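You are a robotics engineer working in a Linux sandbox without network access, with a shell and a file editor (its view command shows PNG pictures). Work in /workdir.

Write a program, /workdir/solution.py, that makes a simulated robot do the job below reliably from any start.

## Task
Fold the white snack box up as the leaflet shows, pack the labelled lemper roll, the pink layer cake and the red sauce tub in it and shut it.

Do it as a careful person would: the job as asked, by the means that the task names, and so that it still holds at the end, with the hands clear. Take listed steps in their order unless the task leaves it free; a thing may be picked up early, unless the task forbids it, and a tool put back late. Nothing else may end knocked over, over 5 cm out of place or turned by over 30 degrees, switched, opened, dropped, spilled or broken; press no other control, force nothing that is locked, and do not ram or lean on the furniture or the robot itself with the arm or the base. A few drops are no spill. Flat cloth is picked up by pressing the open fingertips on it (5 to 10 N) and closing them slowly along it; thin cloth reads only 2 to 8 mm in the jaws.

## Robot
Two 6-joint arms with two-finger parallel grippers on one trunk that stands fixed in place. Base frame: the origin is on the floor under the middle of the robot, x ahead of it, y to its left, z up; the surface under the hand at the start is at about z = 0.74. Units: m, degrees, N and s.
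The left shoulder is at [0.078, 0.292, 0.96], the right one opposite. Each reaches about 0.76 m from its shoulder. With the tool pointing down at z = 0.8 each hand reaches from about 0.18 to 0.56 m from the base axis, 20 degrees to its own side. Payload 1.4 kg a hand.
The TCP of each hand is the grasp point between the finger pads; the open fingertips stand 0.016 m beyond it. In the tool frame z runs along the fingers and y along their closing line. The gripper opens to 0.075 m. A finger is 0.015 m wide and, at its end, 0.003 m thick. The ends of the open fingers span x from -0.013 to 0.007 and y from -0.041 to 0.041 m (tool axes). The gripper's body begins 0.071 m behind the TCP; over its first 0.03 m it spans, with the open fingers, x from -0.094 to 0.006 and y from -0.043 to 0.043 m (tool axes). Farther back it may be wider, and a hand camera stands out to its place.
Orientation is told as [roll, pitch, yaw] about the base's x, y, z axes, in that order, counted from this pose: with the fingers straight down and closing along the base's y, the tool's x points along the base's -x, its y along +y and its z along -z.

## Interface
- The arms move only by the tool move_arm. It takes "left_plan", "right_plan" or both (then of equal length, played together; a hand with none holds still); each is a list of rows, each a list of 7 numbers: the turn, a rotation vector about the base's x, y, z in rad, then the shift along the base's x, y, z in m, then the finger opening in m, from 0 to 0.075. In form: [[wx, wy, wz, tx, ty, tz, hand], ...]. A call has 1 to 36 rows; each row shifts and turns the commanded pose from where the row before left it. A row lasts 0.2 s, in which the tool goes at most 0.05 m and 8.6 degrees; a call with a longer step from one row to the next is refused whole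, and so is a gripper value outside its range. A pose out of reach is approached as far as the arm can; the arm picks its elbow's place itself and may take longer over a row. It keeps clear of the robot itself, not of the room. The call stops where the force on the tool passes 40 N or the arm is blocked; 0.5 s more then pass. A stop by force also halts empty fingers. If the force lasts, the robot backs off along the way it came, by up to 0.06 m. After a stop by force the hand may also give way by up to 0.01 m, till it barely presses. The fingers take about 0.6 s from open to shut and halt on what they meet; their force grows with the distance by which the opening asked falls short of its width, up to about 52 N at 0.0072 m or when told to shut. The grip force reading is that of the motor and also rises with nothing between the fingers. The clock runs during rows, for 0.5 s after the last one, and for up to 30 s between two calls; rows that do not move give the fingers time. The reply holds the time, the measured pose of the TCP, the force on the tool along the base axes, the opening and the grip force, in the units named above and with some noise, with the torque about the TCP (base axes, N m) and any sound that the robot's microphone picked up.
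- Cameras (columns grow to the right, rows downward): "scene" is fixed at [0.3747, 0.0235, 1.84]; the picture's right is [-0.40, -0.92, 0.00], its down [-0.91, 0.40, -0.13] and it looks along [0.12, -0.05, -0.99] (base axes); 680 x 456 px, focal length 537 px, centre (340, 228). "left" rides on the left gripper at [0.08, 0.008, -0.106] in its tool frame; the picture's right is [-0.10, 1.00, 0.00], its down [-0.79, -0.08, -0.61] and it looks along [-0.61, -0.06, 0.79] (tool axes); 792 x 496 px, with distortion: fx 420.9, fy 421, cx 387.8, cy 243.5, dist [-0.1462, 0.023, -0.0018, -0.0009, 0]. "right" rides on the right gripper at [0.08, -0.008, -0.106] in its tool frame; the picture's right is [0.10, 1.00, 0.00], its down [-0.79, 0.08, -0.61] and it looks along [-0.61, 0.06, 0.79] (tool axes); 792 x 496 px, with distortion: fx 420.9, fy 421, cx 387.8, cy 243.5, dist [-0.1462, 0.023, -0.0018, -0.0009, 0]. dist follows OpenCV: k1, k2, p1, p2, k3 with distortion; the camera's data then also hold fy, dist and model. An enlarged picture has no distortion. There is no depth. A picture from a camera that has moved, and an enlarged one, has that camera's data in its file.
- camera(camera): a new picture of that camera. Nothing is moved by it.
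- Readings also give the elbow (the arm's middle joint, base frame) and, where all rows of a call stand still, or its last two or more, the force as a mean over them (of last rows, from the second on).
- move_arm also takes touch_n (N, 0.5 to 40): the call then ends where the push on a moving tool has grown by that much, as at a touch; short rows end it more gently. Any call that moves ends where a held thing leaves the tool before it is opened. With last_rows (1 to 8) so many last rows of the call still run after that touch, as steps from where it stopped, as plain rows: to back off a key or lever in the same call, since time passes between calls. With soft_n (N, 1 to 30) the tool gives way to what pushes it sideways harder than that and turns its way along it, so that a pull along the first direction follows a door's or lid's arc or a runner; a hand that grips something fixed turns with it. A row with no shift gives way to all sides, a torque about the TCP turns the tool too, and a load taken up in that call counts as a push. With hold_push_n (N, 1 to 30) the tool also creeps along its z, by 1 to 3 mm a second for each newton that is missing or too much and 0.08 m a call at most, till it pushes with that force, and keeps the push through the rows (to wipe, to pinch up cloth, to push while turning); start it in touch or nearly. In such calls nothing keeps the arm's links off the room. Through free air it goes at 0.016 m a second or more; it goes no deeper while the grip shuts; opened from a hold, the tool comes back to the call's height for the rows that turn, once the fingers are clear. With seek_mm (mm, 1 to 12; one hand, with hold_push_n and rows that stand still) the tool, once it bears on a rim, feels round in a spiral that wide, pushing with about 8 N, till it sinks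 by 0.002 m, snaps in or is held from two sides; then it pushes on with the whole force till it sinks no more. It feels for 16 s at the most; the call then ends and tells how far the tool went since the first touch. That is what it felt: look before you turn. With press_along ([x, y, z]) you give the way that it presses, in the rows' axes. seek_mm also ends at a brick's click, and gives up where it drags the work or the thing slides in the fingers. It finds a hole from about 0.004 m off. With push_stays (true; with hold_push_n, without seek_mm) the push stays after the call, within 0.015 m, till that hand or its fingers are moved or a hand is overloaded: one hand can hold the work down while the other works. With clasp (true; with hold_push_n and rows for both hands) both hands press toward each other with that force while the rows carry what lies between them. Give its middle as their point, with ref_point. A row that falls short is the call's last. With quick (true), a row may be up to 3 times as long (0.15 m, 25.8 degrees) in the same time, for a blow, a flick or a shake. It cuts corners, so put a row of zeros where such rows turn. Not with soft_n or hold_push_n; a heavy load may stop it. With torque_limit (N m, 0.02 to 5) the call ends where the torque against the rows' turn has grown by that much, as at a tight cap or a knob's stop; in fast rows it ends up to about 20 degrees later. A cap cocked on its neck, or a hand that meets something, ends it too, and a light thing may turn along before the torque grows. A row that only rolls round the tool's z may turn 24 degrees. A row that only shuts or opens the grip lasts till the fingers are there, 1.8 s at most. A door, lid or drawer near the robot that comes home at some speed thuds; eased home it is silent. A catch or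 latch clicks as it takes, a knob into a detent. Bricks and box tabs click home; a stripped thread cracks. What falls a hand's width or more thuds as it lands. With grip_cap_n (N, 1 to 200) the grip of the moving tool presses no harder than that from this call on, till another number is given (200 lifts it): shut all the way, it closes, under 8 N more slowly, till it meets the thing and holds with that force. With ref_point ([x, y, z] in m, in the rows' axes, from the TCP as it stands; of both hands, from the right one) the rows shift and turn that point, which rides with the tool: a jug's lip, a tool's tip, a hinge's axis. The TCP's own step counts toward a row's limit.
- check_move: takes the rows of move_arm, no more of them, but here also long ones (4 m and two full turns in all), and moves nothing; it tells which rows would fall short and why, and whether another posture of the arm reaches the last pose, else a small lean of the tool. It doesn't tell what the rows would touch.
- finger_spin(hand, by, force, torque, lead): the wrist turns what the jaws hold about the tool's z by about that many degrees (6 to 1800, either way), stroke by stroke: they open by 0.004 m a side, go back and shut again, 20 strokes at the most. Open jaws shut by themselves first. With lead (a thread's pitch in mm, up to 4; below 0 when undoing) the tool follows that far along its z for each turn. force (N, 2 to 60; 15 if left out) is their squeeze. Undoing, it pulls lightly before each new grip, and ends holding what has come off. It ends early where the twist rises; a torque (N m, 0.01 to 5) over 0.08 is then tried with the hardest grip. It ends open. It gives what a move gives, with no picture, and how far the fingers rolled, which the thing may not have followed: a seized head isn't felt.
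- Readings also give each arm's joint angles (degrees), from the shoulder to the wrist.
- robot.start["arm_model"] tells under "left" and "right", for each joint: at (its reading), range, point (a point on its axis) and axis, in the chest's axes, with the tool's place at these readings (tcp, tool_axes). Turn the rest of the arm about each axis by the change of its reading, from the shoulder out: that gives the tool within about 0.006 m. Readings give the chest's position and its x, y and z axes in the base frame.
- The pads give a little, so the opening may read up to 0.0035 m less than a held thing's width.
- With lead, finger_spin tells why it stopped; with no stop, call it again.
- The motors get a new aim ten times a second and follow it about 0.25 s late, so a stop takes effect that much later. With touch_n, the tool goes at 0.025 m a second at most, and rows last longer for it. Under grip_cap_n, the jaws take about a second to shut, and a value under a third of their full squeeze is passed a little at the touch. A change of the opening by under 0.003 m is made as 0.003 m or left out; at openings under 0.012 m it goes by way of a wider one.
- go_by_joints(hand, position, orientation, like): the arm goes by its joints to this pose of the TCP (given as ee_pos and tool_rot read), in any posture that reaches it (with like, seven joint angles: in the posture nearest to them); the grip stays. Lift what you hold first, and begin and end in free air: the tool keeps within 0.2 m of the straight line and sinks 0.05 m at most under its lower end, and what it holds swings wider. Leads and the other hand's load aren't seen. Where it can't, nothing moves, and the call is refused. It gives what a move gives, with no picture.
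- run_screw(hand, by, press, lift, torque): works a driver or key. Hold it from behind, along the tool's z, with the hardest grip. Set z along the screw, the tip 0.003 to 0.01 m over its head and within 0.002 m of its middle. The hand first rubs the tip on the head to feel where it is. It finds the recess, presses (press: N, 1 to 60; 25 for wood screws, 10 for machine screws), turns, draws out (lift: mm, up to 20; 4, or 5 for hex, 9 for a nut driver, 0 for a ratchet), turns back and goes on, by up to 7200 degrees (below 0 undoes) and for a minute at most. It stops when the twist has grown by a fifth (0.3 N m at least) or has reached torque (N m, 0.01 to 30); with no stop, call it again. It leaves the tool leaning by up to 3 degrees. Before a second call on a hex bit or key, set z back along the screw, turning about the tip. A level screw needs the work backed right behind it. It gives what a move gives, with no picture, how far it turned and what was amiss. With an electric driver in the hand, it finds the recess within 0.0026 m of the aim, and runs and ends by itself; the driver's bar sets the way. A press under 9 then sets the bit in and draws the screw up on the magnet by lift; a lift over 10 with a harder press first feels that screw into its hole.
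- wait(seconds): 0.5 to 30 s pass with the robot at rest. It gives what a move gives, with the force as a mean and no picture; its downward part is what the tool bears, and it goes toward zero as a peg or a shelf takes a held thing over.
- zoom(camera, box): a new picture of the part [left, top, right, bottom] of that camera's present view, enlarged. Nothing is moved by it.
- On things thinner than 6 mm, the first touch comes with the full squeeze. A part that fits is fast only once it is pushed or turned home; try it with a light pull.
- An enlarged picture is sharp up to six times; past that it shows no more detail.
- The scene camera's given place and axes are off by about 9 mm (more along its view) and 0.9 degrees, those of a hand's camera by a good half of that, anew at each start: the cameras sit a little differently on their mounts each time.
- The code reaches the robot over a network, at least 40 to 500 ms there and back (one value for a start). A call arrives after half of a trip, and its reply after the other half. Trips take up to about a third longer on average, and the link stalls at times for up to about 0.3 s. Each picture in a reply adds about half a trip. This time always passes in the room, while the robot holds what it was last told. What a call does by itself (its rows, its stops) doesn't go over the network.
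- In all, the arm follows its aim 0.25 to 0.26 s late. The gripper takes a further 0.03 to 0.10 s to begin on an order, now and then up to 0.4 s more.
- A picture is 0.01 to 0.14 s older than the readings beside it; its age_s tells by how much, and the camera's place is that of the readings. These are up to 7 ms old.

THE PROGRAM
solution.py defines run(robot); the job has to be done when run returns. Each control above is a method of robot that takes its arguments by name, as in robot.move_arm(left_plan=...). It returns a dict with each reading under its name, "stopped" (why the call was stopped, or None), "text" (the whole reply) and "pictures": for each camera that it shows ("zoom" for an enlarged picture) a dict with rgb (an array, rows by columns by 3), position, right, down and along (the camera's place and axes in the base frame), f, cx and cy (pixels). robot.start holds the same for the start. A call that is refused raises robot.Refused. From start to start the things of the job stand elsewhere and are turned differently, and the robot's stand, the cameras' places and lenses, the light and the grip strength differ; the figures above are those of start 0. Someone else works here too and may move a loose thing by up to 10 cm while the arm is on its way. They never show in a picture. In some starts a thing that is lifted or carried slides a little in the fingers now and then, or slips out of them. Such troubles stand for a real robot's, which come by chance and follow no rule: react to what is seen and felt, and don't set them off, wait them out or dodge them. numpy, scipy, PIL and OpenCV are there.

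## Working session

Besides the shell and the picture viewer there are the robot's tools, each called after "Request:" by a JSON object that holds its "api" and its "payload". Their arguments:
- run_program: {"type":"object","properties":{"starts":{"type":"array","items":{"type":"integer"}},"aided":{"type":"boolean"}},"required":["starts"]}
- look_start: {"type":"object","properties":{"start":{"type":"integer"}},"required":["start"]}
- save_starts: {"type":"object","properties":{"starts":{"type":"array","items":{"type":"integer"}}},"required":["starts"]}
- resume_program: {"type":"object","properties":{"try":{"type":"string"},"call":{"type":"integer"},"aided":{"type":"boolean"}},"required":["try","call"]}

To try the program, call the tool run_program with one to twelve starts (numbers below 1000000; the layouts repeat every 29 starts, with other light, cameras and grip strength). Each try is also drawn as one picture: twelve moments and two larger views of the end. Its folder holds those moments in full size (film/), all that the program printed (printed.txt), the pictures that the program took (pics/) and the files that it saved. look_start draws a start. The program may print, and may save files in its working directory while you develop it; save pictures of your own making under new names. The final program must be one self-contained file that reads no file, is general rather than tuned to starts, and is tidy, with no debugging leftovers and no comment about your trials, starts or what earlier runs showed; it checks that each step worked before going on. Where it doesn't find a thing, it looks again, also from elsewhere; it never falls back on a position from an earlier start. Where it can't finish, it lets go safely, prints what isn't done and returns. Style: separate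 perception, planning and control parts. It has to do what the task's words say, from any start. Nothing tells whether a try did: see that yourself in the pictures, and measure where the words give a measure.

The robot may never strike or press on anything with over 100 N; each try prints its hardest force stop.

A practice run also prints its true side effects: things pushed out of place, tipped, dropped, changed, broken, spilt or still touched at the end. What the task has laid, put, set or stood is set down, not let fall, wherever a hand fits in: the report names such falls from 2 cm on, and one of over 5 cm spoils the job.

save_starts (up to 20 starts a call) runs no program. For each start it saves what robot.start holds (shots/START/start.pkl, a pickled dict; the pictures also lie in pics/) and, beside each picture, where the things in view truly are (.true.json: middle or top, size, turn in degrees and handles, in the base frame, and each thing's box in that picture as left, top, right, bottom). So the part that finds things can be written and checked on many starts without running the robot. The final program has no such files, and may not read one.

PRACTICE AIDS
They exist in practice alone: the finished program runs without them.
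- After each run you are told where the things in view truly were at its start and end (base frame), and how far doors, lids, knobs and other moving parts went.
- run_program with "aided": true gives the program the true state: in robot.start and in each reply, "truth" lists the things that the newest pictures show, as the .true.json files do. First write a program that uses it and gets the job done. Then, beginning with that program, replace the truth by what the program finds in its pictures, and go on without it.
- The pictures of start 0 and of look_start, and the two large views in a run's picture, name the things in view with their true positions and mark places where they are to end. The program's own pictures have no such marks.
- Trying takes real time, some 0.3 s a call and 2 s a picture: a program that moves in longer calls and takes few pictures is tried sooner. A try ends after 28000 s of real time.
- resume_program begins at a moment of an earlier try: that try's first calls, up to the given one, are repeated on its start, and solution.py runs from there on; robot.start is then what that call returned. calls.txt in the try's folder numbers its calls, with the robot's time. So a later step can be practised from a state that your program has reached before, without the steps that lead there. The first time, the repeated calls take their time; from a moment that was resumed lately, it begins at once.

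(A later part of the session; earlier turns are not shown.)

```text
truly, at the start (base frame, m): white snack box middle [0.418, 0.006, 0.741], turned -142.0 degrees; labelled lemper roll middle [0.371, 0.224, 0.757], turned -58.0 degrees; white snack box inside top [0.42, 0.003, 0.743], turned -142.0 degrees; pink layer cake middle [0.586, 0.263, 0.751], turned 23.0 degrees; red sauce tub middle [0.553, -0.323, 0.753], turned 121.0 degrees; white snack box right wall top middle [0.286, -0.097, 0.741], turned to -0.0 degrees (shut 90.0, open 0.0); white snack box right inner wall middle [0.258, -0.118, 0.741], turned to -0.0 degrees (shut 90.0, open 0.0); white snack box right outer wall middle [0.315, -0.075, 0.741], turned to -0.0 degrees (shut 90.0, open 0.0); white snack box right back ear middle [0.378, -0.143, 0.741], turned to 0.0 degrees (shut 90.0, open 0.0); white snack box front wall middle [0.36, 0.08, 0.741], turned to 0.0 degrees (shut 90.0, open 0.0); white snack box left front ear middle [0.458, 0.154, 0.741], turned to -0.0 degrees (shut 90.0, open 0.0); white snack box right front ear middle [0.264, 0.004, 0.741], turned to -0.0 degrees (shut 90.0, open 0.0); white snack box right lid wing middle [0.445, -0.21, 0.741], turned to 0.0 degrees (shut 90.0, open 0.0); white snack box back wall middle [0.476, -0.069, 0.741], turned to -0.0 degrees (shut 90.0, open 0.0); white snack box left outer wall middle [0.521, 0.086, 0.741], turned to 0.0 degrees (shut 90.0, open 0.0); white snack box left wall top middle [0.55, 0.108, 0.741], turned to 0.0 degrees (shut 90.0, open 0.0)
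truly, at the end (base frame, m): white snack box middle [0.434, -0.002, 0.741], turned -90.0 degrees; white snack box left wall top middle [0.434, 0.094, 0.807], turned to 88.9 degrees (shut 90.0, open 0.0); white snack box left front ear middle [0.399, 0.093, 0.773], turned to 89.5 degrees (shut 90.0, open 0.0); white snack box right wall top middle [0.435, -0.097, 0.807], turned to 88.4 degrees (shut 90.0, open 0.0); white snack box right front ear middle [0.401, -0.097, 0.773], turned to 89.5 degrees (shut 90.0, open 0.0); white snack box left outer wall middle [0.434, 0.097, 0.774], turned to 89.6 degrees (shut 90.0, open 0.0); white snack box right outer wall middle [0.435, -0.1, 0.774], turned to 89.6 degrees (shut 90.0, open 0.0); white snack box left inner wall middle [0.434, 0.09, 0.775], turned to 90.4 degrees (shut 90.0, open 0.0); white snack box left lid wing middle [0.434, 0.085, 0.78], turned to 90.4 degrees (shut 90.0, open 0.0); white snack box right inner wall middle [0.435, -0.093, 0.775], turned to 91.0 degrees (shut 90.0, open 0.0); white snack box right lid wing middle [0.436, -0.088, 0.78], turned to 90.4 degrees (shut 90.0, open 0.0); white snack box front wall middle [0.372, -0.002, 0.774], turned to 89.2 degrees (shut 90.0, open 0.0)
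truly, parts that move: white snack box right wall top turns from 90 (shut) to 0 (open) degrees: -0 at the start, -0 to 90.7 on the way, 88.4 at the end; white snack box right inner wall turns from 90 (shut) to 0 (open) degrees: -0 at the start, -0 to 112.8 on the way, 91 at the end; white snack box right outer wall turns from 90 (shut) to 0 (open) degrees: -0 at the start, -0 to 90.3 on the way, 89.6 at the end; white snack box right back ear turns from 90 (shut) to 0 (open) degrees: 0 at the start, -1.2 to 119.9 on the way, 89.5 at the end; white snack box front wall turns from 90 (shut) to 0 (open) degrees: 0 at the start, -4.9 to 117.1 on the way, 89.2 at the end; white snack box left front ear turns from 90 (shut) to 0 (open) degrees: -0 at the start, -0.1 to 91.4 on the way, 89.5 at the end; white snack box right front ear turns from 90 (shut) to 0 (open) degrees: -0 at the start, -0 to 91.1 on the way, 89.5 at the end; white snack box right lid wing turns from 90 (shut) to 0 (open) degrees: 0 at the start, 0 to 172 on the way, 90.4 at the end
ok | setbacks 0 | lid=91.0? flap=88.6?

start 21: the program ran to its end; ended at 880 s after 382 calls; force stops 0; side effects: sb roll broken; picture: runs/096_start21/film.png
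truly, at the start (base frame, m): white snack box middle [0.441, -0.286, 0.741], turned -14.0 degrees; labelled lemper roll middle [0.508, 0.186, 0.757], turned 0.0 degrees; white snack box inside top [0.442, -0.282, 0.743], turned -14.0 degrees; pink layer cake middle [0.301, 0.123, 0.751], turned -131.0 degrees; red sauce tub middle [0.302, -0.483, 0.753], turned 166.0 degrees; white snack box left front ear middle [0.3, -0.347, 0.741], turned to -0.0 degrees (shut 90.0, open 0.0); white snack box front wall middle [0.418, -0.377, 0.741], turned to 0.0 degrees (shut 90.0, open 0.0); white snack box left outer wall middle [0.313, -0.255, 0.741], turned to 0.0 degrees (shut 90.0, open 0.0); white snack box left lid wing middle [0.377, -0.078, 0.741], turned to 0.0 degrees (shut 90.0, open 0.0); white snack box left wall top middle [0.278, -0.246, 0.741], turned to 0.0 degrees (shut 90.0, open 0.0); white snack box left inner wall middle [0.244, -0.238, 0.741], turned to 0.0 degrees (shut 90.0, open 0.0); white snack box right front ear middle [0.538, -0.405, 0.741], turned to -0.0 degrees (shut 90.0, open 0.0); white snack box left back ear middle [0.344, -0.167, 0.741], turned to 0.0 degrees (shut 90.0, open 0.0); white snack box tuck flap middle [0.506, -0.019, 0.741], turned to -0.0 degrees (shut 90.0, open 0.0); white snack box back wall middle [0.463, -0.194, 0.741], turned to -0.0 degrees (shut 90.0, open 0.0); white snack box right outer wall middle [0.568, -0.317, 0.741], turned to 0.0 degrees (shut 90.0, open 0.0)
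truly, at the end (base frame, m): white snack box middle [0.442, 0.003, 0.741], turned -87.0 degrees; white snack box left wall top middle [0.438, 0.098, 0.807], turned to 88.4 degrees (shut 90.0, open 0.0); white snack box left front ear middle [0.403, 0.097, 0.773], turned to 89.5 degrees (shut 90.0, open 0.0); white snack box right wall top middle [0.447, -0.092, 0.807], turned to 88.5 degrees (shut 90.0, open 0.0); white snack box left outer wall middle [0.437, 0.102, 0.774], turned to 89.6 degrees (shut 90.0, open 0.0); white snack box left inner wall middle [0.438, 0.095, 0.775], turned to 90.9 degrees (shut 90.0, open 0.0); white snack box left lid wing middle [0.439, 0.089, 0.78], turned to 92.1 degrees (shut 90.0, open 0.0); white snack box right outer wall middle [0.447, -0.095, 0.774], turned to 89.6 degrees (shut 90.0, open 0.0); white snack box right inner wall middle [0.447, -0.088, 0.775], turned to 90.9 degrees (shut 90.0, open 0.0); white snack box right lid wing middle [0.447, -0.082, 0.78], turned to 93.2 degrees (shut 90.0, open 0.0); white snack box front wall middle [0.38, 0.0, 0.774], turned to 89.2 degrees (shut 90.0, open 0.0); white snack box tuck flap middle [0.383, 0.001, 0.773], turned to 88.6 degrees (shut 90.0, open 0.0)
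truly, parts that move: white snack box left front ear turns from 90 (shut) to 0 (open) degrees: -0 at the start, -0 to 91.6 on the way, 89.5 at the end; white snack box front wall turns from 90 (shut) to 0 (open) degrees: 0 at the start, -4.1 to 117.4 on the way, 89.2 at the end; white snack box left outer wall turns from 90 (shut) to 0 (open) degrees: 0 at the start, 0 to 90.3 on the way, 89.6 at the end; white snack box left lid wing turns from 90 (shut) to 0 (open) degrees: 0 at the start, 0 to 172 on the way, 92.1 at the end; white snack box left wall top turns from 90 (shut) to 0 (open) degrees: 0 at the start, 0 to 90.4 on the way, 88.4 at the end; white snack box left inner wall turns from 90 (shut) to 0 (open) degrees: 0 at the start, 0 to 111.4 on the way, 90.9 at the end; white snack box right front ear turns from 90 (shut) to 0 (open) degrees: -0 at the start, -0 to 91.5 on the way, 89.5 at the end; white snack box left back ear turns from 90 (shut) to 0 (open) degrees: 0 at the start, -1.1 to 116.5 on the way, 89.6 at the end
ok | setbacks 2 | lid=91.0? flap=88.6

start 22: the program ran to its end; ended at 645 s after 326 calls; force stops 0; side effects: sb cake broken; picture: runs/096_start22/film.png
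truly, at the start (base frame, m): white snack box middle [0.43, -0.215, 0.741], turned 9.0 degrees; labelled lemper roll middle [0.301, 0.141, 0.757], turned 118.0 degrees; white snack box inside top [0.43, -0.211, 0.743], turned 9.0 degrees; pink layer cake middle [0.562, 0.156, 0.751], turned -134.0 degrees; red sauce tub middle [0.539, -0.519, 0.753], turned -57.0 degrees; white snack box left lid wing middle [0.293, -0.046, 0.741], turned to 0.0 degrees (shut 90.0, open 0.0); white snack box tuck flap middle [0.39, 0.057, 0.741], turned to -0.0 degrees (shut 90.0, open 0.0); white snack box left outer wall middle [0.301, -0.235, 0.741], turned to -0.0 degrees (shut 90.0, open 0.0); white snack box left front ear middle [0.323, -0.325, 0.741], turned to -0.0 degrees (shut 90.0, open 0.0); white snack box left wall top middle [0.265, -0.24, 0.741], turned to 0.0 degrees (shut 90.0, open 0.0); white snack box lid middle [0.403, -0.031, 0.741], turned to -0.0 degrees (shut 90.0, open 0.0); white snack box front wall middle [0.444, -0.308, 0.741], turned to 0.0 degrees (shut 90.0, open 0.0); white snack box left inner wall middle [0.231, -0.245, 0.741], turned to 0.0 degrees (shut 90.0, open 0.0); white snack box left back ear middle [0.296, -0.142, 0.741], turned to 0.0 degrees (shut 90.0, open 0.0); white snack box back wall middle [0.417, -0.122, 0.741], turned to -0.0 degrees (shut 90.0, open 0.0); white snack box right lid wing middle [0.513, -0.013, 0.741], turned to 0.0 degrees (shut 90.0, open 0.0)
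truly, at the end (base frame, m): white snack box middle [0.421, -0.008, 0.741], turned -92.0 degrees; labelled lemper roll middle [0.425, 0.042, 0.76], turned -88.0 degrees; white snack box inside top [0.425, -0.008, 0.743], turned -92.0 degrees; pink layer cake middle [0.427, -0.005, 0.754], turned -87.0 degrees; red sauce tub middle [0.418, -0.054, 0.756], turned -55.0 degrees; white snack box left lid wing middle [0.486, 0.101, 0.867], turned to 1.4 degrees (shut 90.0, open 0.0); white snack box left wall top middle [0.425, 0.087, 0.807], turned to 84.6 degrees (shut 90.0, open 0.0); white snack box left outer wall middle [0.425, 0.091, 0.774], turned to 89.6 degrees (shut 90.0, open 0.0); white snack box right lid wing middle [0.477, -0.121, 0.867], turned to 1.3 degrees (shut 90.0, open 0.0); white snack box right wall top middle [0.418, -0.103, 0.807], turned to 89.4 degrees (shut 90.0, open 0.0); white snack box left inner wall middle [0.425, 0.083, 0.775], turned to 94.8 degrees (shut 90.0, open 0.0); white snack box right outer wall middle [0.417, -0.106, 0.774], turned to 89.6 degrees (shut 90.0, open 0.0); white snack box right inner wall middle [0.418, -0.099, 0.775], turned to 90.0 degrees (shut 90.0, open 0.0); white snack box left back ear middle [0.459, 0.086, 0.773], turned to 89.5 degrees (shut 90.0, open 0.0); white snack box tuck flap middle [0.456, -0.009, 0.939], turned to 63.0 degrees (shut 90.0, open 0.0); white snack box front wall middle [0.36, -0.005, 0.774], turned to 89.4 degrees (shut 90.0, open 0.0)
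truly, parts that move: white snack box left lid wing turns from 90 (shut) to 0 (open) degrees: 0 at the start, 0 to 1.5 on the way, 1.4 at the end; white snack box tuck flap turns from 90 (shut) to 0 (open) degrees: -0 at the start, -0 to 116.5 on the way, 63 at the end; white snack box left outer wall turns from 90 (shut) to 0 (open) degrees: -0 at the start, -0 to 90.4 on the way, 89.6 at the end; white snack box left front ear turns from 90 (shut) to 0 (open) degrees: -0 at the start, -0 to 91.2 on the way, 89.5 at the end; white snack box left wall top turns from 90 (shut) to 0 (open) degrees: 0 at the start, 0 to 90.8 on the way, 84.6 at the end; white snack box lid turns from 90 (shut) to 0 (open) degrees: -0 at the start, -1.5 to 13.6 on the way, 0.8 at the end; white snack box front wall turns from 90 (shut) to 0 (open) degrees: 0 at the start, -5.8 to 117.5 on the way, 89.4 at the end; white snack box left inner wall turns from 90 (shut) to 0 (open) degrees: 0 at the start, 0 to 110.8 on the way, 94.8 at the end
FAILED in 14 bend the tuck flap at call 324: Setback('the right hand does not have the card') | setbacks 5 | lid=0.8? flap=63.0

start 25: the program ran to its end; ended at 704 s after 342 calls; force stops 0; side effects: none; picture: runs/096_start25/film.png
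truly, at the start (base frame, m): white snack box middle [0.46, 0.058, 0.741], turned 179.0 degrees; labelled lemper roll middle [0.486, 0.326, 0.757], turned -65.0 degrees; white snack box inside top [0.46, 0.054, 0.743], turned 179.0 degrees; pink layer cake middle [0.287, 0.323, 0.751], turned 67.0 degrees; red sauce tub middle [0.307, -0.234, 0.753], turned 179.0 degrees; white snack box right back ear middle [0.337, -0.033, 0.741], turned to 0.0 degrees (shut 90.0, open 0.0); white snack box right inner wall middle [0.258, 0.061, 0.741], turned to 0.0 degrees (shut 90.0, open 0.0); white snack box right wall top middle [0.293, 0.06, 0.741], turned to 0.0 degrees (shut 90.0, open 0.0); white snack box right outer wall middle [0.329, 0.06, 0.741], turned to 0.0 degrees (shut 90.0, open 0.0); white snack box right lid wing middle [0.347, -0.128, 0.741], turned to 0.0 degrees (shut 90.0, open 0.0); white snack box right front ear middle [0.339, 0.152, 0.741], turned to -0.0 degrees (shut 90.0, open 0.0); white snack box back wall middle [0.459, -0.036, 0.741], turned to -0.0 degrees (shut 90.0, open 0.0); white snack box front wall middle [0.461, 0.152, 0.741], turned to 0.0 degrees (shut 90.0, open 0.0); white snack box lid middle [0.458, -0.128, 0.741], turned to -0.0 degrees (shut 90.0, open 0.0); white snack box tuck flap middle [0.457, -0.217, 0.741], turned to -0.0 degrees (shut 90.0, open 0.0); white snack box left front ear middle [0.584, 0.149, 0.741], turned to -0.0 degrees (shut 90.0, open 0.0)
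truly, at the end (base frame, m): white snack box middle [0.43, -0.004, 0.741], turned -90.0 degrees; labelled lemper roll middle [0.434, 0.047, 0.76], turned -87.0 degrees; white snack box inside top [0.434, -0.004, 0.743], turned -90.0 degrees; pink layer cake middle [0.433, -0.001, 0.754], turned -83.0 degrees; red sauce tub middle [0.43, -0.051, 0.756], turned 98.0 degrees; white snack box left wall top middle [0.43, 0.092, 0.807], turned to 85.1 degrees (shut 90.0, open 0.0); white snack box left lid wing middle [0.491, 0.107, 0.867], turned to 1.3 degrees (shut 90.0, open 0.0); white snack box right lid wing middle [0.489, -0.115, 0.867], turned to 1.3 degrees (shut 90.0, open 0.0); white snack box right wall top middle [0.429, -0.099, 0.807], turned to 89.0 degrees (shut 90.0, open 0.0); white snack box left outer wall middle [0.43, 0.095, 0.774], turned to 89.6 degrees (shut 90.0, open 0.0); white snack box right outer wall middle [0.429, -0.102, 0.774], turned to 89.6 degrees (shut 90.0, open 0.0); white snack box left inner wall middle [0.43, 0.088, 0.775], turned to 94.2 degrees (shut 90.0, open 0.0); white snack box right inner wall middle [0.429, -0.095, 0.775], turned to 90.4 degrees (shut 90.0, open 0.0); white snack box left back ear middle [0.464, 0.091, 0.773], turned to 89.5 degrees (shut 90.0, open 0.0); white snack box tuck flap middle [0.464, -0.004, 0.939], turned to 62.4 degrees (shut 90.0, open 0.0); white snack box front wall middle [0.368, -0.003, 0.774], turned to 89.7 degrees (shut 90.0, open 0.0)
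truly, parts that move: white snack box right back ear turns from 90 (shut) to 0 (open) degrees: 0 at the start, -1.3 to 116.5 on the way, 89.5 at the end; white snack box right inner wall turns from 90 (shut) to 0 (open) degrees: 0 at the start, 0 to 115.3 on the way, 90.4 at the end; white snack box right wall top turns from 90 (shut) to 0 (open) degrees: 0 at the start, 0 to 90.2 on the way, 89 at the end; white snack box right outer wall turns from 90 (shut) to 0 (open) degrees: 0 at the start, 0 to 90.3 on the way, 89.6 at the end; white snack box right lid wing turns from 90 (shut) to 0 (open) degrees: 0 at the start, 0 to 1.5 on the way, 1.3 at the end; white snack box right front ear turns from 90 (shut) to 0 (open) degrees: -0 at the start, -0 to 90.7 on the way, 89.5 at the end; white snack box back wall turns from 90 (shut) to 0 (open) degrees: -0 at the start, -0 to 138.9 on the way, 90 at the end; white snack box front wall turns from 90 (shut) to 0 (open) degrees: 0 at the start, -4.4 to 116.7 on the way, 89.7 at the end
FAILED in 14 bend the tuck flap at call 340: Setback('the right hand does not have the card') | setbacks 5 | lid=0.7? flap=62.4
```

```bash
cd /workdir; ls; wc -l src/*.py; cat src/g_job.py
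```

```text
dev
marks
pics
runs
shots
solution.py
src
start0
tools
view
   156 src/a_math.py
   242 src/b_model.py
   518 src/c_vision.py
   680 src/d_plan.py
   155 src/e_control.py
    94 src/f_senses.py
   628 src/g_job.py
  2473 total


# ----------------------------------------------------------------------------
# The job
# ----------------------------------------------------------------------------
SQ = (9.5, 10.5, 11.5, 11.5)


class Job:
    def __init__(self, robot):
        self.estimate = Estimate()
        self.arms = Arms(robot, self.estimate)
        self.eyes = Eyes(robot, self.arms)
        self.tabletop, self.bench = self.eyes.tabletop, None
        self.loose, self.packed, self.missed, self.holding = {}, {}, [], set()

    @property
    def carton(self):
        return self.estimate.carton()

    def note(self, text):
        pass

    def persist(self, step, *args, tries=5):
        """Does a step; after a setback clears the hands and does it again."""
        for left in reversed(range(tries)):
            try:
                return step(*args)
            except Setback as setback:
                self.note('setback: %s' % setback)
                self.clear_hands(keep_hold=left == tries - 1)
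                if not left:
                    raise
                print('Trying again, for %s.' % setback)

    # Moving the hands

    def obstacles(self, but=None):
        snacks = [snack.points() for name, snack in self.loose.items() if name != but]
        return np.vstack([carton_points(self.carton, ('base',)), self.tabletop.obstacles()] + snacks)

    def travel(self, hand, goal):
        arms, other = self.arms, OTHER[hand]
        obstacles = np.vstack([self.obstacles(), piece_points(robot_pieces(other, arms.joints(other), arms.opening(other)))])
        arms.swing({hand: plan_travel(hand, arms.aim[hand], goal, obstacles)})
        arms.realign(hand)

    def retire(self, *hands, to=rest_aim):
        for hand in hands:
            if np.linalg.norm(self.arms.aim[hand].point - to(hand).point) > 0.005:
                self.travel(hand, to(hand))

    def let_up(self, *hands, back=0.03):
        aims = {hand: self.arms.aim[hand] for hand in hands}
        self.arms.follow({hand: [aim.relaxed(), aim.withdrawn(back)] for hand, aim in aims.items()}, pace=0.02)

    def press(self, hand, aims):
        """Pushes as hard as the aims ask, or as the robot's force limit allows."""
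        try:
            self.arms.follow({hand: aims})
        except Stopped:
            self.arms.follow({hand: [aims[-1].relaxed()], OTHER[hand]: [self.arms.aim[OTHER[hand]]]})

    def take(self, hand, grip, opening, back, rise=0.0):
        """Comes in along the fingers and shuts them on card."""
        self.travel(hand, grip.but(opening=opening).withdrawn(back).shifted(rise * Z))
        if not self.holding:
            self.confirm_box()
        self.arms.follow({hand: [grip.relaxed().but(opening=opening)]}, pace=0.02)
        self.shut_on_card(hand, [grip.relaxed(), grip], 35)

    def shut_on_card(self, hand, aims, force=25):
        self.arms.follow({hand: aims}, grip_cap_n=force)
        self.check_card(hand)

    def check_card(self, hand):
        if self.arms.opening(hand) < 0.0012:
            raise Setback('the %s hand does not have the card' % hand)

    def let_go(self, hand, opening=0.02, back=0.06, rise=0.015):
        aim = self.arms.aim[hand].relaxed()
        opened = aim.but(opening=opening)
        self.holding.discard(hand)
        self.arms.follow({hand: [aim] + [opened] * 3 + [opened.withdrawn(back).shifted(rise * Z)]}, pace=0.02)

    def clear_hands(self, keep_hold):
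        """The hands stop pushing, open, draw back from where they truly are and go to rest."""
        kept = {hand for hand in self.holding if keep_hold and self.arms.opening(hand) > 0.0012}
        if self.holding and not kept and max(self.carton.bends['inner', side] for side in HAND_AT) < 45:
            self.estimate.expect_bend('front', 61, 5)
        for hand in sorted(set(HANDS) - kept, key=lambda hand: (hand in self.holding, hand)):
            now = self.arms.actual(hand).relaxed()
            if np.linalg.norm(now.point - rest_aim(hand).point) > 0.03:
                now = now.but(opening=min(self.arms.opening(hand) + 0.014, OPEN))
                way = [now] * 4 + [aim for aim in (now.withdrawn(0.04), now.withdrawn(0.09)) if reach_margin(hand, [aim]) > 2]
                try:
                    self.arms.follow({hand: way}, pace=0.02)
                    self.retire(hand)
                except Setback:
                    self.arms.escape(hand, now.opening)
                    self.retire(hand)
        self.holding = kept

    # Finding things

    def views_from_elsewhere(self, *scene_views):
        """Ever more views of the table, for as long as they are asked for; hands that hold the box stay."""
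        free = [hand for hand in HANDS if hand not in self.holding]
        for place in (rest_aim, lookout_aim):
            self.retire(*free, to=place)
            yield from (look() for look in scene_views)
            yield from (self.eyes.view(hand) for hand in free)

    def find_box(self, twists=range(-36, 37, 6), least=0.55):
        for view in self.views_from_elsewhere(lambda: self.eyes.view('scene')):
            if self.eyes.search_box(view, twists, least):
                self.eyes.refine(self.eyes.box_view(), least=least)
                return view
        raise Setback('the box is not to be seen')

    def look_at_box(self, shift=0.006, twist=2, least=0.4):
        self.estimate.doubt_place(shift, twist)
        if self.carton.bends['back'] > 45:
            self.estimate.doubt_bends(['lid', 'flap', ('wing', 1), ('wing', -1)], 1)
        if not self.eyes.refine(self.eyes.box_view(), least=least):
            self.find_box(least=least)
        self.note('looked')

    def confirm_box(self):
        """Makes sure that the box, which no hand holds, has stayed in its place."""
        planned = self.carton
        self.estimate.doubt_place(0.003, 1)
        if not (self.eyes.refine(self.eyes.box_view(), least=0.42) and self.carton.near(planned, 0.007, 3)):
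            raise Setback('the box is not where it was')

    def check_bend(self, view, crease, least, most):
        """Measures a crease; one that the view doesn't show is taken to be as expected."""
        angle = self.eyes.measure_bend(view, crease, 0, most)
        self.note('measured %s %s' % (crease, angle))
        if angle is not None and angle < least:
            raise Setback('a panel has sprung back to %.0f degrees' % angle)

    def find_snacks(self, snacks):
        """Looks round each snack's last place, then all over the table."""
        def area(x, y, half):
            return lambda: self.eyes.close_up(vec(x, y, TABLE) + cuboid((-half, half), (-half, half), (0,)))

        areas = [area(*self.loose[snack.name].foot[:2], 0.13) for snack in snacks if snack.name in self.loose]
        best = {snack.name: (None, 0.3) for snack in snacks}
        for view in self.views_from_elsewhere(*areas, *(area(0.46, y, 0.25) for y in (0.22, -0.38, -0.05))):
            for snack in snacks:
                best[snack.name] = max(best[snack.name], self.eyes.spot(view, snack.at(TABLE * Z, 0)), key=lambda pair: pair[1])
            if min(score for _, score in best.values()) > 0.5:
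                break
        for name, (snack, _) in best.items():
            if snack is None:
                raise Setback('the %s is not to be seen' % name)
            self.loose[name] = snack
        self.note('snacks %s' % [float(round(score, 2)) for _, score in best.values()])

    def calibrate(self, count):
        """Each hand's camera looks at the flat blank, which shows where the hand truly is."""
        views = []
        for hand in HANDS:
            for aim in plan_survey(hand, self.carton)[:count]:
                self.travel(hand, aim)
                view = self.eyes.view(hand)
                if self.estimate.mount_spread(hand) > 0.002:
                    self.estimate.learn_mount(view)
                views += [view] if self.eyes.refine(view, WIDE_SEARCH) else []
            self.retire(hand)
        return views

    def survey(self):
        first = [self.eyes.wrap(self.eyes.robot.start['pictures'][hand], hand) for hand in HANDS]
        for view in first:
            self.estimate.learn_mount(view)
        self.arms.swing({hand: [rest_aim(hand)] for hand in HANDS})
        views = [self.eyes.scene, self.find_box(range(0, 360, 6))] + self.calibrate(3)
        self.eyes.map_table(views + [self.eyes.view(hand) for hand in HANDS])
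        side = 1 if cosd(self.carton.yaw) < 0 else -1
        self.bench = Bench(side, self.tabletop.overrun(Bench(side, 0).flat))
        self.find_snacks(SNACKS)

    # Moving the snacks

    def pick(self, snack, grip):
        """Comes down on a snack in steps, looking again before each, and gives it as it was gripped."""
        hand, arms = grip.hand, self.arms
        self.travel(hand, grip.approach(snack)[0])
        for step, tolerance in ((1, 0.03), (2, 0.015)):
            seen, score = self.eyes.spot(self.eyes.view(hand), snack, in_place=True)
            twist = 0 if seen is None or snack.round else wrap(seen.yaw - snack.yaw, 180)
            self.note('seen %.2f' % score)
            if score < 0.3 or np.linalg.norm(seen.foot - snack.foot) > tolerance or abs(twist) > 25:
                raise Setback('the %s is not where it was' % snack.name)
            snack = self.loose[snack.name] = snack.at(seen.foot, snack.yaw + twist)
            arms.follow({hand: [grip.approach(snack)[step]]})
        arms.follow({hand: [grip.aim(snack, -OPEN)] * 12}, grip_cap_n=snack.squeeze)
        self.note('gripped')
        self.check_grip(snack, grip)
        return snack

    def has(self, snack, grip):
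        return abs(self.arms.opening(grip.hand) - grip.width(snack)) < 0.012

    def check_grip(self, snack, grip):
        if not self.has(snack, grip):
            raise Setback('the %s is not in the fingers' % snack.name)

    def carry(self, grip, stations):
        """Under a lower cap the fingers keep their grip, but don't squeeze anew as soft food gives."""
        aims = [aim for _, aim in grip.carry(stations)]
        self.arms.follow({grip.hand: aims}, pace=0.015, holding=True, grip_cap_n=stations[0].squeeze / 2)
        self.check_grip(stations[0], grip)

    def set_down(self, grip):
        hand = grip.hand
        self.arms.follow({hand: [self.arms.aim[hand].but(force=-1.5 * Z)]}, holding=True)
        self.note('set down')
        self.let_go(hand, self.arms.opening(hand) + 0.009, HOVER, 0)

    def put_back(self, grip, stations):
        """After a setback a snack that is still in the fingers goes back the way it came."""
        self.arms.wait(2)
        if self.has(stations[0], grip):
            way, now = grip.carry(stations), self.arms.actual(grip.hand).relaxed()
            reached = int(np.argmin([np.linalg.norm(aim.point - now.point) for _, aim in way]))
            self.arms.aim[grip.hand] = now.but(opening=way[0][1].opening)
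            self.carry(grip, [snack for snack, _ in way[reached::-1]] + stations[:1])
            self.set_down(grip)

    def move(self, grip, stations, halts=()):
        """Picks a snack and takes it through its stations; at those numbered in `halts` the box's place is confirmed."""
        self.missed.append(stations[0].foot)
        stations = [self.pick(stations[0], grip)] + stations[1:]
        self.missed.pop()
        try:
            for first, last in zip((0,) + halts, halts + (len(stations),)):
                self.carry(grip, stations[first:last + 1])
                if last in halts:
                    self.confirm_box()
        except Setback:
            self.note('trouble')
            self.put_back(grip, stations)
            raise
        self.set_down(grip)
        self.loose[stations[0].name] = stations[-1]

    def misses(self, snack):
        """How many picks have failed at the place where a snack stands; each rules out the grip that was tried."""
        return sum(np.linalg.norm(foot - snack.foot) < 0.02 for foot in self.missed)

    def park(self, name):
        """Moves a snack that is in the way, or that could not be packed as it stands."""
        self.find_box()
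        self.find_snacks([self.loose[name]])
        snack, obstacles = self.loose[name], self.obstacles(but=name)
        swept = swept_points(self.carton, self.bench, self.tabletop)
        if crowding(snack.foot, swept, []) > 0.008 or not any(packing_grips(snack, obstacles)):
            self.move_aside(snack, swept)

    def move_aside(self, snack, swept):
        others = [other for other in self.loose.values() if other is not snack]
        plan = plan_parking(snack, others, swept, self.tabletop, self.obstacles(but=snack.name), self.misses(snack))
        if plan is None:
            raise Setback('the %s cannot be moved aside' % snack.name)
        self.move(*plan)
        parked = self.loose[snack.name]
        self.find_snacks([parked])
        if np.linalg.norm(self.loose[snack.name].foot - parked.foot) > 0.04:
            raise Setback('the %s is not where it was put' % snack.name)

    def make_room(self):
        for snack in SNACKS:
            self.persist(self.park, snack.name)

    def lies_in_box(self, name):
        self.find_snacks([self.loose[name]])
        return (abs(self.carton.local(self.loose[name].foot))[:2] < (85, 55)).all()

    def way_into_box(self, name):
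        """The plan for packing a snack; one that allows none as it stands is first put where it does."""
        for _ in range(3):
            snack = self.loose[name]
            plan = plan_packing(snack, self.carton, self.obstacles(but=name), self.misses(snack))
            if plan:
                return plan
            self.move_aside(snack, carton_points(self.carton))
        raise Setback('there is no way to get the %s into the box' % name)

    def pack(self, name):
        self.look_at_box()
        if not self.carton.near(WORK_PLACE, 0.03, 9):
            self.fetch_box()
        if not self.lies_in_box(name):
            self.move(*self.way_into_box(name), halts=(3, 4))
            self.retire(*HANDS)
            self.look_at_box()
            if not self.lies_in_box(name):
                raise Setback('the %s is not in the box' % name)
        self.packed[name] = self.loose.pop(name)

    # Bringing the blank to the bench

    def bring_blank(self):
        for _ in range(8):
            self.find_box()
            self.note('blank')
            carton, goal = self.carton, self.bench.flat
            if carton.near(goal, 0.014, 4):
                return
            way = plan_slide_way(carton, carton.towards(goal, 1 / FOLLOWS), self.tabletop)
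            strokes = plan_slide(way, self.tabletop)
            if strokes is None:
                way = plan_slide_way(carton, Carton(way[-1].centre, carton.yaw), self.tabletop)
< truncated lines 337-344 >
...carton.towards(way[max(map(len, strokes.values())) - 1], FOLLOWS)
            self.estimate.expect_place(end.centre, end.yaw, 0.02, 6)
        raise Setback('the blank does not follow the fingers')

    def lay_out(self):
        """Leaves the flat blank at its place on the bench, with room round it."""
        self.make_room()
        if not self.carton.near(self.bench.flat, 0.014, 4):
            self.bring_blank()
            self.make_room()
        self.calibrate(5)
        self.look_at_box()

    # Folding

    def tip_base(self, hand, hold):
        """With the back wall held flat, the base is raised and let down again; gives the tilt that it keeps."""
        side, arms = self.bench.side, self.arms
        push = self.carton.axes[:, 1]
        self.estimate.flat = 'back'
        for squeeze in SQ:
            self.travel(hand, plan_raising(self.carton, side, squeeze)[0].relaxed().shifted(0.02 * Z - 0.007 * push))
            self.estimate.doubt_place(0.003, 1)
            self.eyes.refine(self.eyes.view(hand))
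            aims, down = plan_raising(self.carton, side, squeeze), -2.4 * Z * (self.carton.bends['back'] < 2)
            arms.follow({hand: [aims[0].shifted(-0.006 * push).but(force=down), aims[0].but(force=5 * push + down)]}, pace=0.007)
            self.note('edge')
            arms.follow({hand: aims, OTHER[hand]: plan_counter(hold, aims)})
            arms.wait(2)
            self.note('raised')
            off = [aims[-1].relaxed(), aims[-1].relaxed().shifted(-0.09 * push)]
            arms.follow({hand: off, OTHER[hand]: [hold]}, pace=0.02)
            arms.follow({hand: [front_grip(self.carton.bent({'back': 22}), side, -92, 0.05, 23).withdrawn(0.06)]}, pace=0.03)
            tilt = self.eyes.measure_bend(self.eyes.view(hand), 'back', 0, 45)
            self.note('tilt %s' % tilt)
            if tilt is not None and tilt > 18.5:
                return tilt
        self.estimate.flat = 'base'
        raise Setback('the base did not come up')

    def raise_walls(self):
        """Folds the back wall and the front wall, and turns the box with its front toward the robot."""
        bench, side, arms = self.bench, self.bench.side, self.arms
        self.look_at_box()
        if not self.carton.near(bench.flat, 0.025, 7):
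            self.lay_out()
        hand, holder, hold = HAND_AT[-side], HAND_AT[side], back_wall_hold(self.carton, side)
        self.travel(holder, hold.withdrawn(0.03))
        self.confirm_box()
        arms.follow({holder: [hold.relaxed(), hold]})
        tilt = self.tip_base(hand, hold)
        around = front_grip(self.carton, side, -92, 0.05, max(45 - tilt, 0))
        grip = front_grip(self.carton.bent({'back': 45}), side)
        arms.follow({hand: [around.withdrawn(0.04), around, grip.but(opening=0.012)]})
        self.shut_on_card(hand, [grip])
        self.estimate.expect_bend('back', 45, 3)
        self.let_up(holder)
        self.retire(holder)
        self.note('pinched')
        arms.follow({hand: plan_overfolding(self.carton, bench)}, pace=0.02)
        arms.wait(15)
        self.note('overfolded')
        self.check_card(hand)
        arms.follow({hand: plan_front_wall(bench)}, pace=0.02)
        arms.wait(10)
        self.note('front bent')
        eased = bench.turned.bent({'front': 76})
        arms.follow({hand: plan_turning(bench) + [front_grip(eased, side)]}, pace=0.02)
        self.note('turned')
        self.check_card(hand)
        self.let_go(hand, 0.03, 0.11, 0)
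        self.estimate.flat = 'base'
        self.estimate.expect_place(eased.centre, eased.yaw, 0.012, 4)
        self.estimate.expect_bend('front', 68, 5)
        self.estimate.expect_bend('back', 67, 5)
        self.estimate.doubt_bends(['lid'], 2)
        self.retire(hand)
        self.look_at_box()

    def take_box(self, side):
        """A hand takes the box, which no hand holds, and brings it to its place."""
        self.look_at_box()
        self.take(HAND_AT[side], box_hold(self.carton, side).relaxed(), 0.03, 0.055, 0.015)
        self.arms.follow({HAND_AT[side]: plan_squaring(self.carton, side)}, pace=0.015)
        self.estimate.expect_place(WORK_PLACE.centre, WORK_PLACE.yaw, 0.006, 2)
        self.estimate.expect_bend('front', 89, 2)
        self.holding.add(HAND_AT[side])

    def fetch_box(self):
        """Brings the walled box back to its place from wherever it has got to."""
        side = -1 if self.carton.centre[1] > 0 else 1
        self.take_box(side)
        self.let_go(HAND_AT[side])
        self.retire(HAND_AT[side])
        self.look_at_box()

    def hold_box(self, side):
        """The hand of one side comes to hold the box, and the other hand is free."""
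        hand = HAND_AT[side]
        if not self.holding:
            self.look_at_box()
            if self.carton.bends['inner', side] > 45 and not self.carton.near(WORK_PLACE, 0.03, 9):
                self.fetch_box()
            self.take_box(side)
        elif hand not in self.holding:
            self.take(hand, box_hold(self.carton, side), 0.026, 0.055, 0.015)
            self.holding.add(hand)
        if OTHER[hand] in self.holding:
            self.let_go(OTHER[hand])
        self.look_at_box()

    def release_box(self):
        for hand in sorted(self.holding):
            self.let_go(hand)
        self.retire(*HANDS)

    def work(self, hand, aims, **options):
        """One hand goes through its aims while the other holds the box against it."""
        holder = OTHER[hand]
        hold = self.arms.aim[holder]
        self.arms.follow({hand: aims + aims[-1:], holder: plan_bracing(hold, aims) + [hold]}, **options)
        self.check_card(holder)

    def fold_ear(self, ear, side):
        self.hold_box(-side)
        hand, carton = HAND_AT[side], self.carton
        if ear == 'front ear':
            aims = plan_front_ear(carton, side)
            self.travel(hand, aims[0].withdrawn(0.06))
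        else:
            aims = plan_back_ear(carton, side)
            self.travel(hand, aims[0].shifted(0.05 * side * carton.axes[:, 0] + 0.01 * Z))
            self.estimate.expect_bend('back', 57, 5)
        self.work(hand, aims)
        self.estimate.expect_bend((ear, side), 93, 5)
        self.note(ear)
        self.check_bend(self.eyes.view(hand) if ear == 'front ear' else self.eyes.box_view(), (ear, side), 60, 125)

    def right_back_wall(self, side):
        self.hold_box(-side)
        hand, aims = HAND_AT[side], plan_righting(self.carton, side)
        self.travel(hand, aims[0])
        self.arms.follow({hand: aims[1:]}, pace=0.015)
        self.estimate.expect_bend('back', 80, 3)
        self.eyes.measure_bend(self.eyes.box_view(), 'back', 60, 95)

    def roll_side_wall(self, side):
        """The holder tips the box about a line on its own side, so that a finger gets under the free edge."""
        self.hold_box(-side)
        hand, holder, arms, carton = HAND_AT[side], HAND_AT[-side], self.arms, self.carton
        pivot = 98 if carton.bends['inner', -side] > 45 else 150
        aims, hold, out = plan_side_wall(carton, side), arms.aim[holder], side * carton.axes[:, 0]
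        under = aims[0].relaxed()
        self.travel(hand, under.shifted(0.035 * out + 0.01 * Z))
        arms.follow({holder: [hold.relaxed(), hold.relaxed().turned(carton.at(-pivot * side, 0), carton.axes[:, 1], -8 * side)]})
        self.note('tilted')
        arms.follow({hand: [under.shifted(0.03 * out), under]})
        arms.follow({hand: aims[:1], holder: [hold.relaxed(), hold]})
        self.work(hand, aims[1:])
        self.note('laid over lag %.0f' % (arms.lag(hand)[2] * 1e3))
        beside = np.array([carton.at(side * x, y) for x in (150, 220) for y in (-45, 45)])
        if arms.lag(hand)[2] < -0.003 and self.eyes.shows_card(beside):
            raise Setback('the finger missed the edge of a side wall')
        arms.follow({hand: plan_tuck(carton, side)})
        self.note('tucked')
        heard = arms.clicks
        for force in (25, 35, 50):
            arms.follow({hand: [arms.aim[hand].relaxed().but(opening=0.0)] * 3}, grip_cap_n=force)
            if arms.opening(hand) < 0.0115:
                break
        self.note('shut %d' % force)
        if arms.opening(hand) < 0.005:
            raise Setback('a side wall is not between the fingers')
        arms.follow({hand: [side_hold(carton, side, 0.0, 0)]}, grip_cap_n=25)
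        for _ in range(5):
            clicked = arms.clicks >= heard + 2
            self.press(hand, [side_hold(carton, side, 0.0, 16)] * 3)
            self.press(hand, [side_hold(carton, side, 0.013, press) for press in (16, 26, 26)])
            self.note('press')
            if clicked:
                break
        if arms.clicks == heard:
            raise Setback('the tabs of a side wall did not click home')
        arms.follow({hand: [side_hold(carton, side, 0.013, 8), side_hold(carton, side, 0.0, 8)]}, grip_cap_n=20)
        for crease in ('outer', 'rim', 'inner', 'front ear', 'back ear'):
            self.estimate.expect_bend((crease, side), 90, 1)
        for wall in ('front', 'back'):
            self.estimate.expect_bend(wall, 88, 2)
        self.holding.add(hand)
        self.note('clicks %d' % (arms.clicks - heard))

    def fold_flap(self, side):
        self.hold_box(-side)
        hand, aims = HAND_AT[side], plan_flap(self.carton, side)
        self.take(hand, aims[0].relaxed(), 0.06, 0.04)
        self.work(hand, aims[:4])
        self.note('flap turned')
        self.work(hand, aims[4:] + aims[-1:] * 5, pace=0.008)
        self.note('flap pushed')
        self.work(hand, [aims[-2].relaxed(), aims[-2].relaxed().shifted(0.02 * Z).withdrawn(0.06)])
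        self.check_bend(self.eyes.box_view(), 'flap', 40, 66)
        self.estimate.expect_bend('flap', 62, 2)

    def fold_wing(self, side):
        """The wing has come round if the fingers then shut on two layers of card."""
        hand = HAND_AT[side]
        for peak in (6.7, 7.5, 8.3):
            self.hold_box(-side)
            push, squeeze, leave = plan_wing(self.carton, side, peak)
            self.travel(hand, push[0].withdrawn(0.04))
            self.work(hand, push)
            self.note('wing pushed')
            self.work(hand, squeeze, grip_cap_n=20)
            self.note('wing squeezed')
            folded = self.arms.opening(hand) > 0.0048
            self.work(hand, leave)
            self.estimate.expect_bend(('wing', side), *((90, 2) if folded else (15, 12)))
            if folded:
                return
        raise Setback('a wing of the lid did not come round')

    def set_fork(self, side):
        """The fingers get astride the flap's crease, with the flap folded far enough to pass the front wall."""
        hand = HAND_AT[side]
        for lead in (0.7, 1.4, 0.0):
            self.travel(hand, plan_fork_entry(self.carton, side, 0)[0].withdrawn(0.02))
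            self.estimate.doubt_bends(['lid', 'flap'], 3)
            self.eyes.refine(self.eyes.view(hand), least=0.4)
            self.note('looked')
            aims = plan_fork_entry(self.carton, side, lead)
            self.work(hand, aims)
            self.note('entered lag %s' % (self.arms.lag(hand) @ self.carton.axes * 1e3).round())
            if np.linalg.norm(self.arms.lag(hand)) < 0.06:
                self.work(hand, [lid_fork(self.carton, side, self.carton.bends['lid'] + 4)])
                self.note('astride lag %s' % (self.arms.lag(hand) @ self.carton.axes * 1e3).round())
                if abs(self.arms.lag(hand)[2] + 0.004) < 0.016 and self.arms.opening(hand) < FORK + 0.004:
                    return
            self.work(hand, [self.arms.actual(hand).relaxed().but(opening=0.068), aims[0]])
        raise Setback('the flap did not go between the fingers')

    def shut_lid(self, side):
        self.hold_box(-side)
        self.set_fork(side)
        hand, arms, carton, angle = HAND_AT[side], self.arms, self.carton, 54
        self.let_go(OTHER[hand])
        self.retire(OTHER[hand])
        arms.follow({hand: [lid_fork(carton, side, t) for t in (6, 14, 26, 40, angle)]})
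        self.note('lid %d lag %.0f' % (angle, arms.lag(hand)[2] * 1e3))
        if arms.lag(hand)[2] > 0.05:
            raise Setback('the lid does not go down')
        for _ in range(6):
            now = arms.actual(hand)
            spare = (now.point[2] - abs(now.axes[2, 1]) * FORK / 2 - TABLE) / MM - 77
            if spare < 3:
                break
            angle += np.clip(spare / 2, 2, 8)
            arms.follow({hand: [lid_fork(carton, side, angle)]})
            self.note('lid %d' % angle)
        aims = plan_shutting(carton, side, 70)
        arms.follow({hand: aims})
        self.note('shutting lag %.0f' % (arms.lag(hand)[2] * 1e3))
        if arms.lag(hand)[2] > 0.01:
            raise Setback('the lid does not go home')
        arms.wait(7)
        arms.follow({hand: [aims[-1].relaxed(), aims[-1].relaxed().shifted(0.08 * Z)]})
        self.retire(hand)
        for crease in ('lid', 'flap'):
            self.estimate.expect_bend(crease, 90, 2)
        self.look_at_box(0.012, 3)
        self.travel(hand, side_lookout(self.carton, side))
        angle = self.eyes.measure_by_outline(self.eyes.view(hand), 'lid', 30, 92)
        self.note('measured lid %s' % angle)
        self.retire(hand)
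        if angle < 82:
            self.estimate.expect_bend('lid', angle, 4)
            raise Setback('the lid has sprung open again')


def job_steps(job):
    """The steps in the leaflet's order. The ears are folded first on the side whose wall is rolled in last."""
    def first():
        return -job.bench.side

    return ([('find the box and the snacks', job.survey), ('lay the blank out', job.lay_out),
             ('raise the front and back walls', job.raise_walls)]
            + [('fold a %s in' % ear, lambda ear=ear, sign=sign: job.fold_ear(ear, sign * first()))
               for sign in (1, -1) for ear in ('back ear', 'front ear')]
            + [('set the back wall upright', lambda: job.right_back_wall(-first())),
               ('roll the first side wall in', lambda: job.roll_side_wall(-first())),
               ('roll the second side wall in', lambda: job.roll_side_wall(first())), ('let the box go', job.release_box)]
            + [('pack the %s' % snack.name, lambda snack=snack: job.pack(snack.name)) for snack in SNACKS]
            + [('bend the tuck flap', lambda: job.fold_flap(1)), ('bend the right wing', lambda: job.fold_wing(1)),
               ('bend the left wing', lambda: job.fold_wing(-1)), ('shut the lid', lambda: job.shut_lid(-1))])


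def run(robot):
    job = Job(robot)
    steps = job_steps(job)
    for index, (_, step) in enumerate(steps):
        try:
            job.persist(step)
        except Setback as setback:
            print('Stopped, for %s. Not done: %s.' % (setback, '; '.join(name for name, _ in steps[index:])))
            return
    print('The box is folded, packed and shut.')
```

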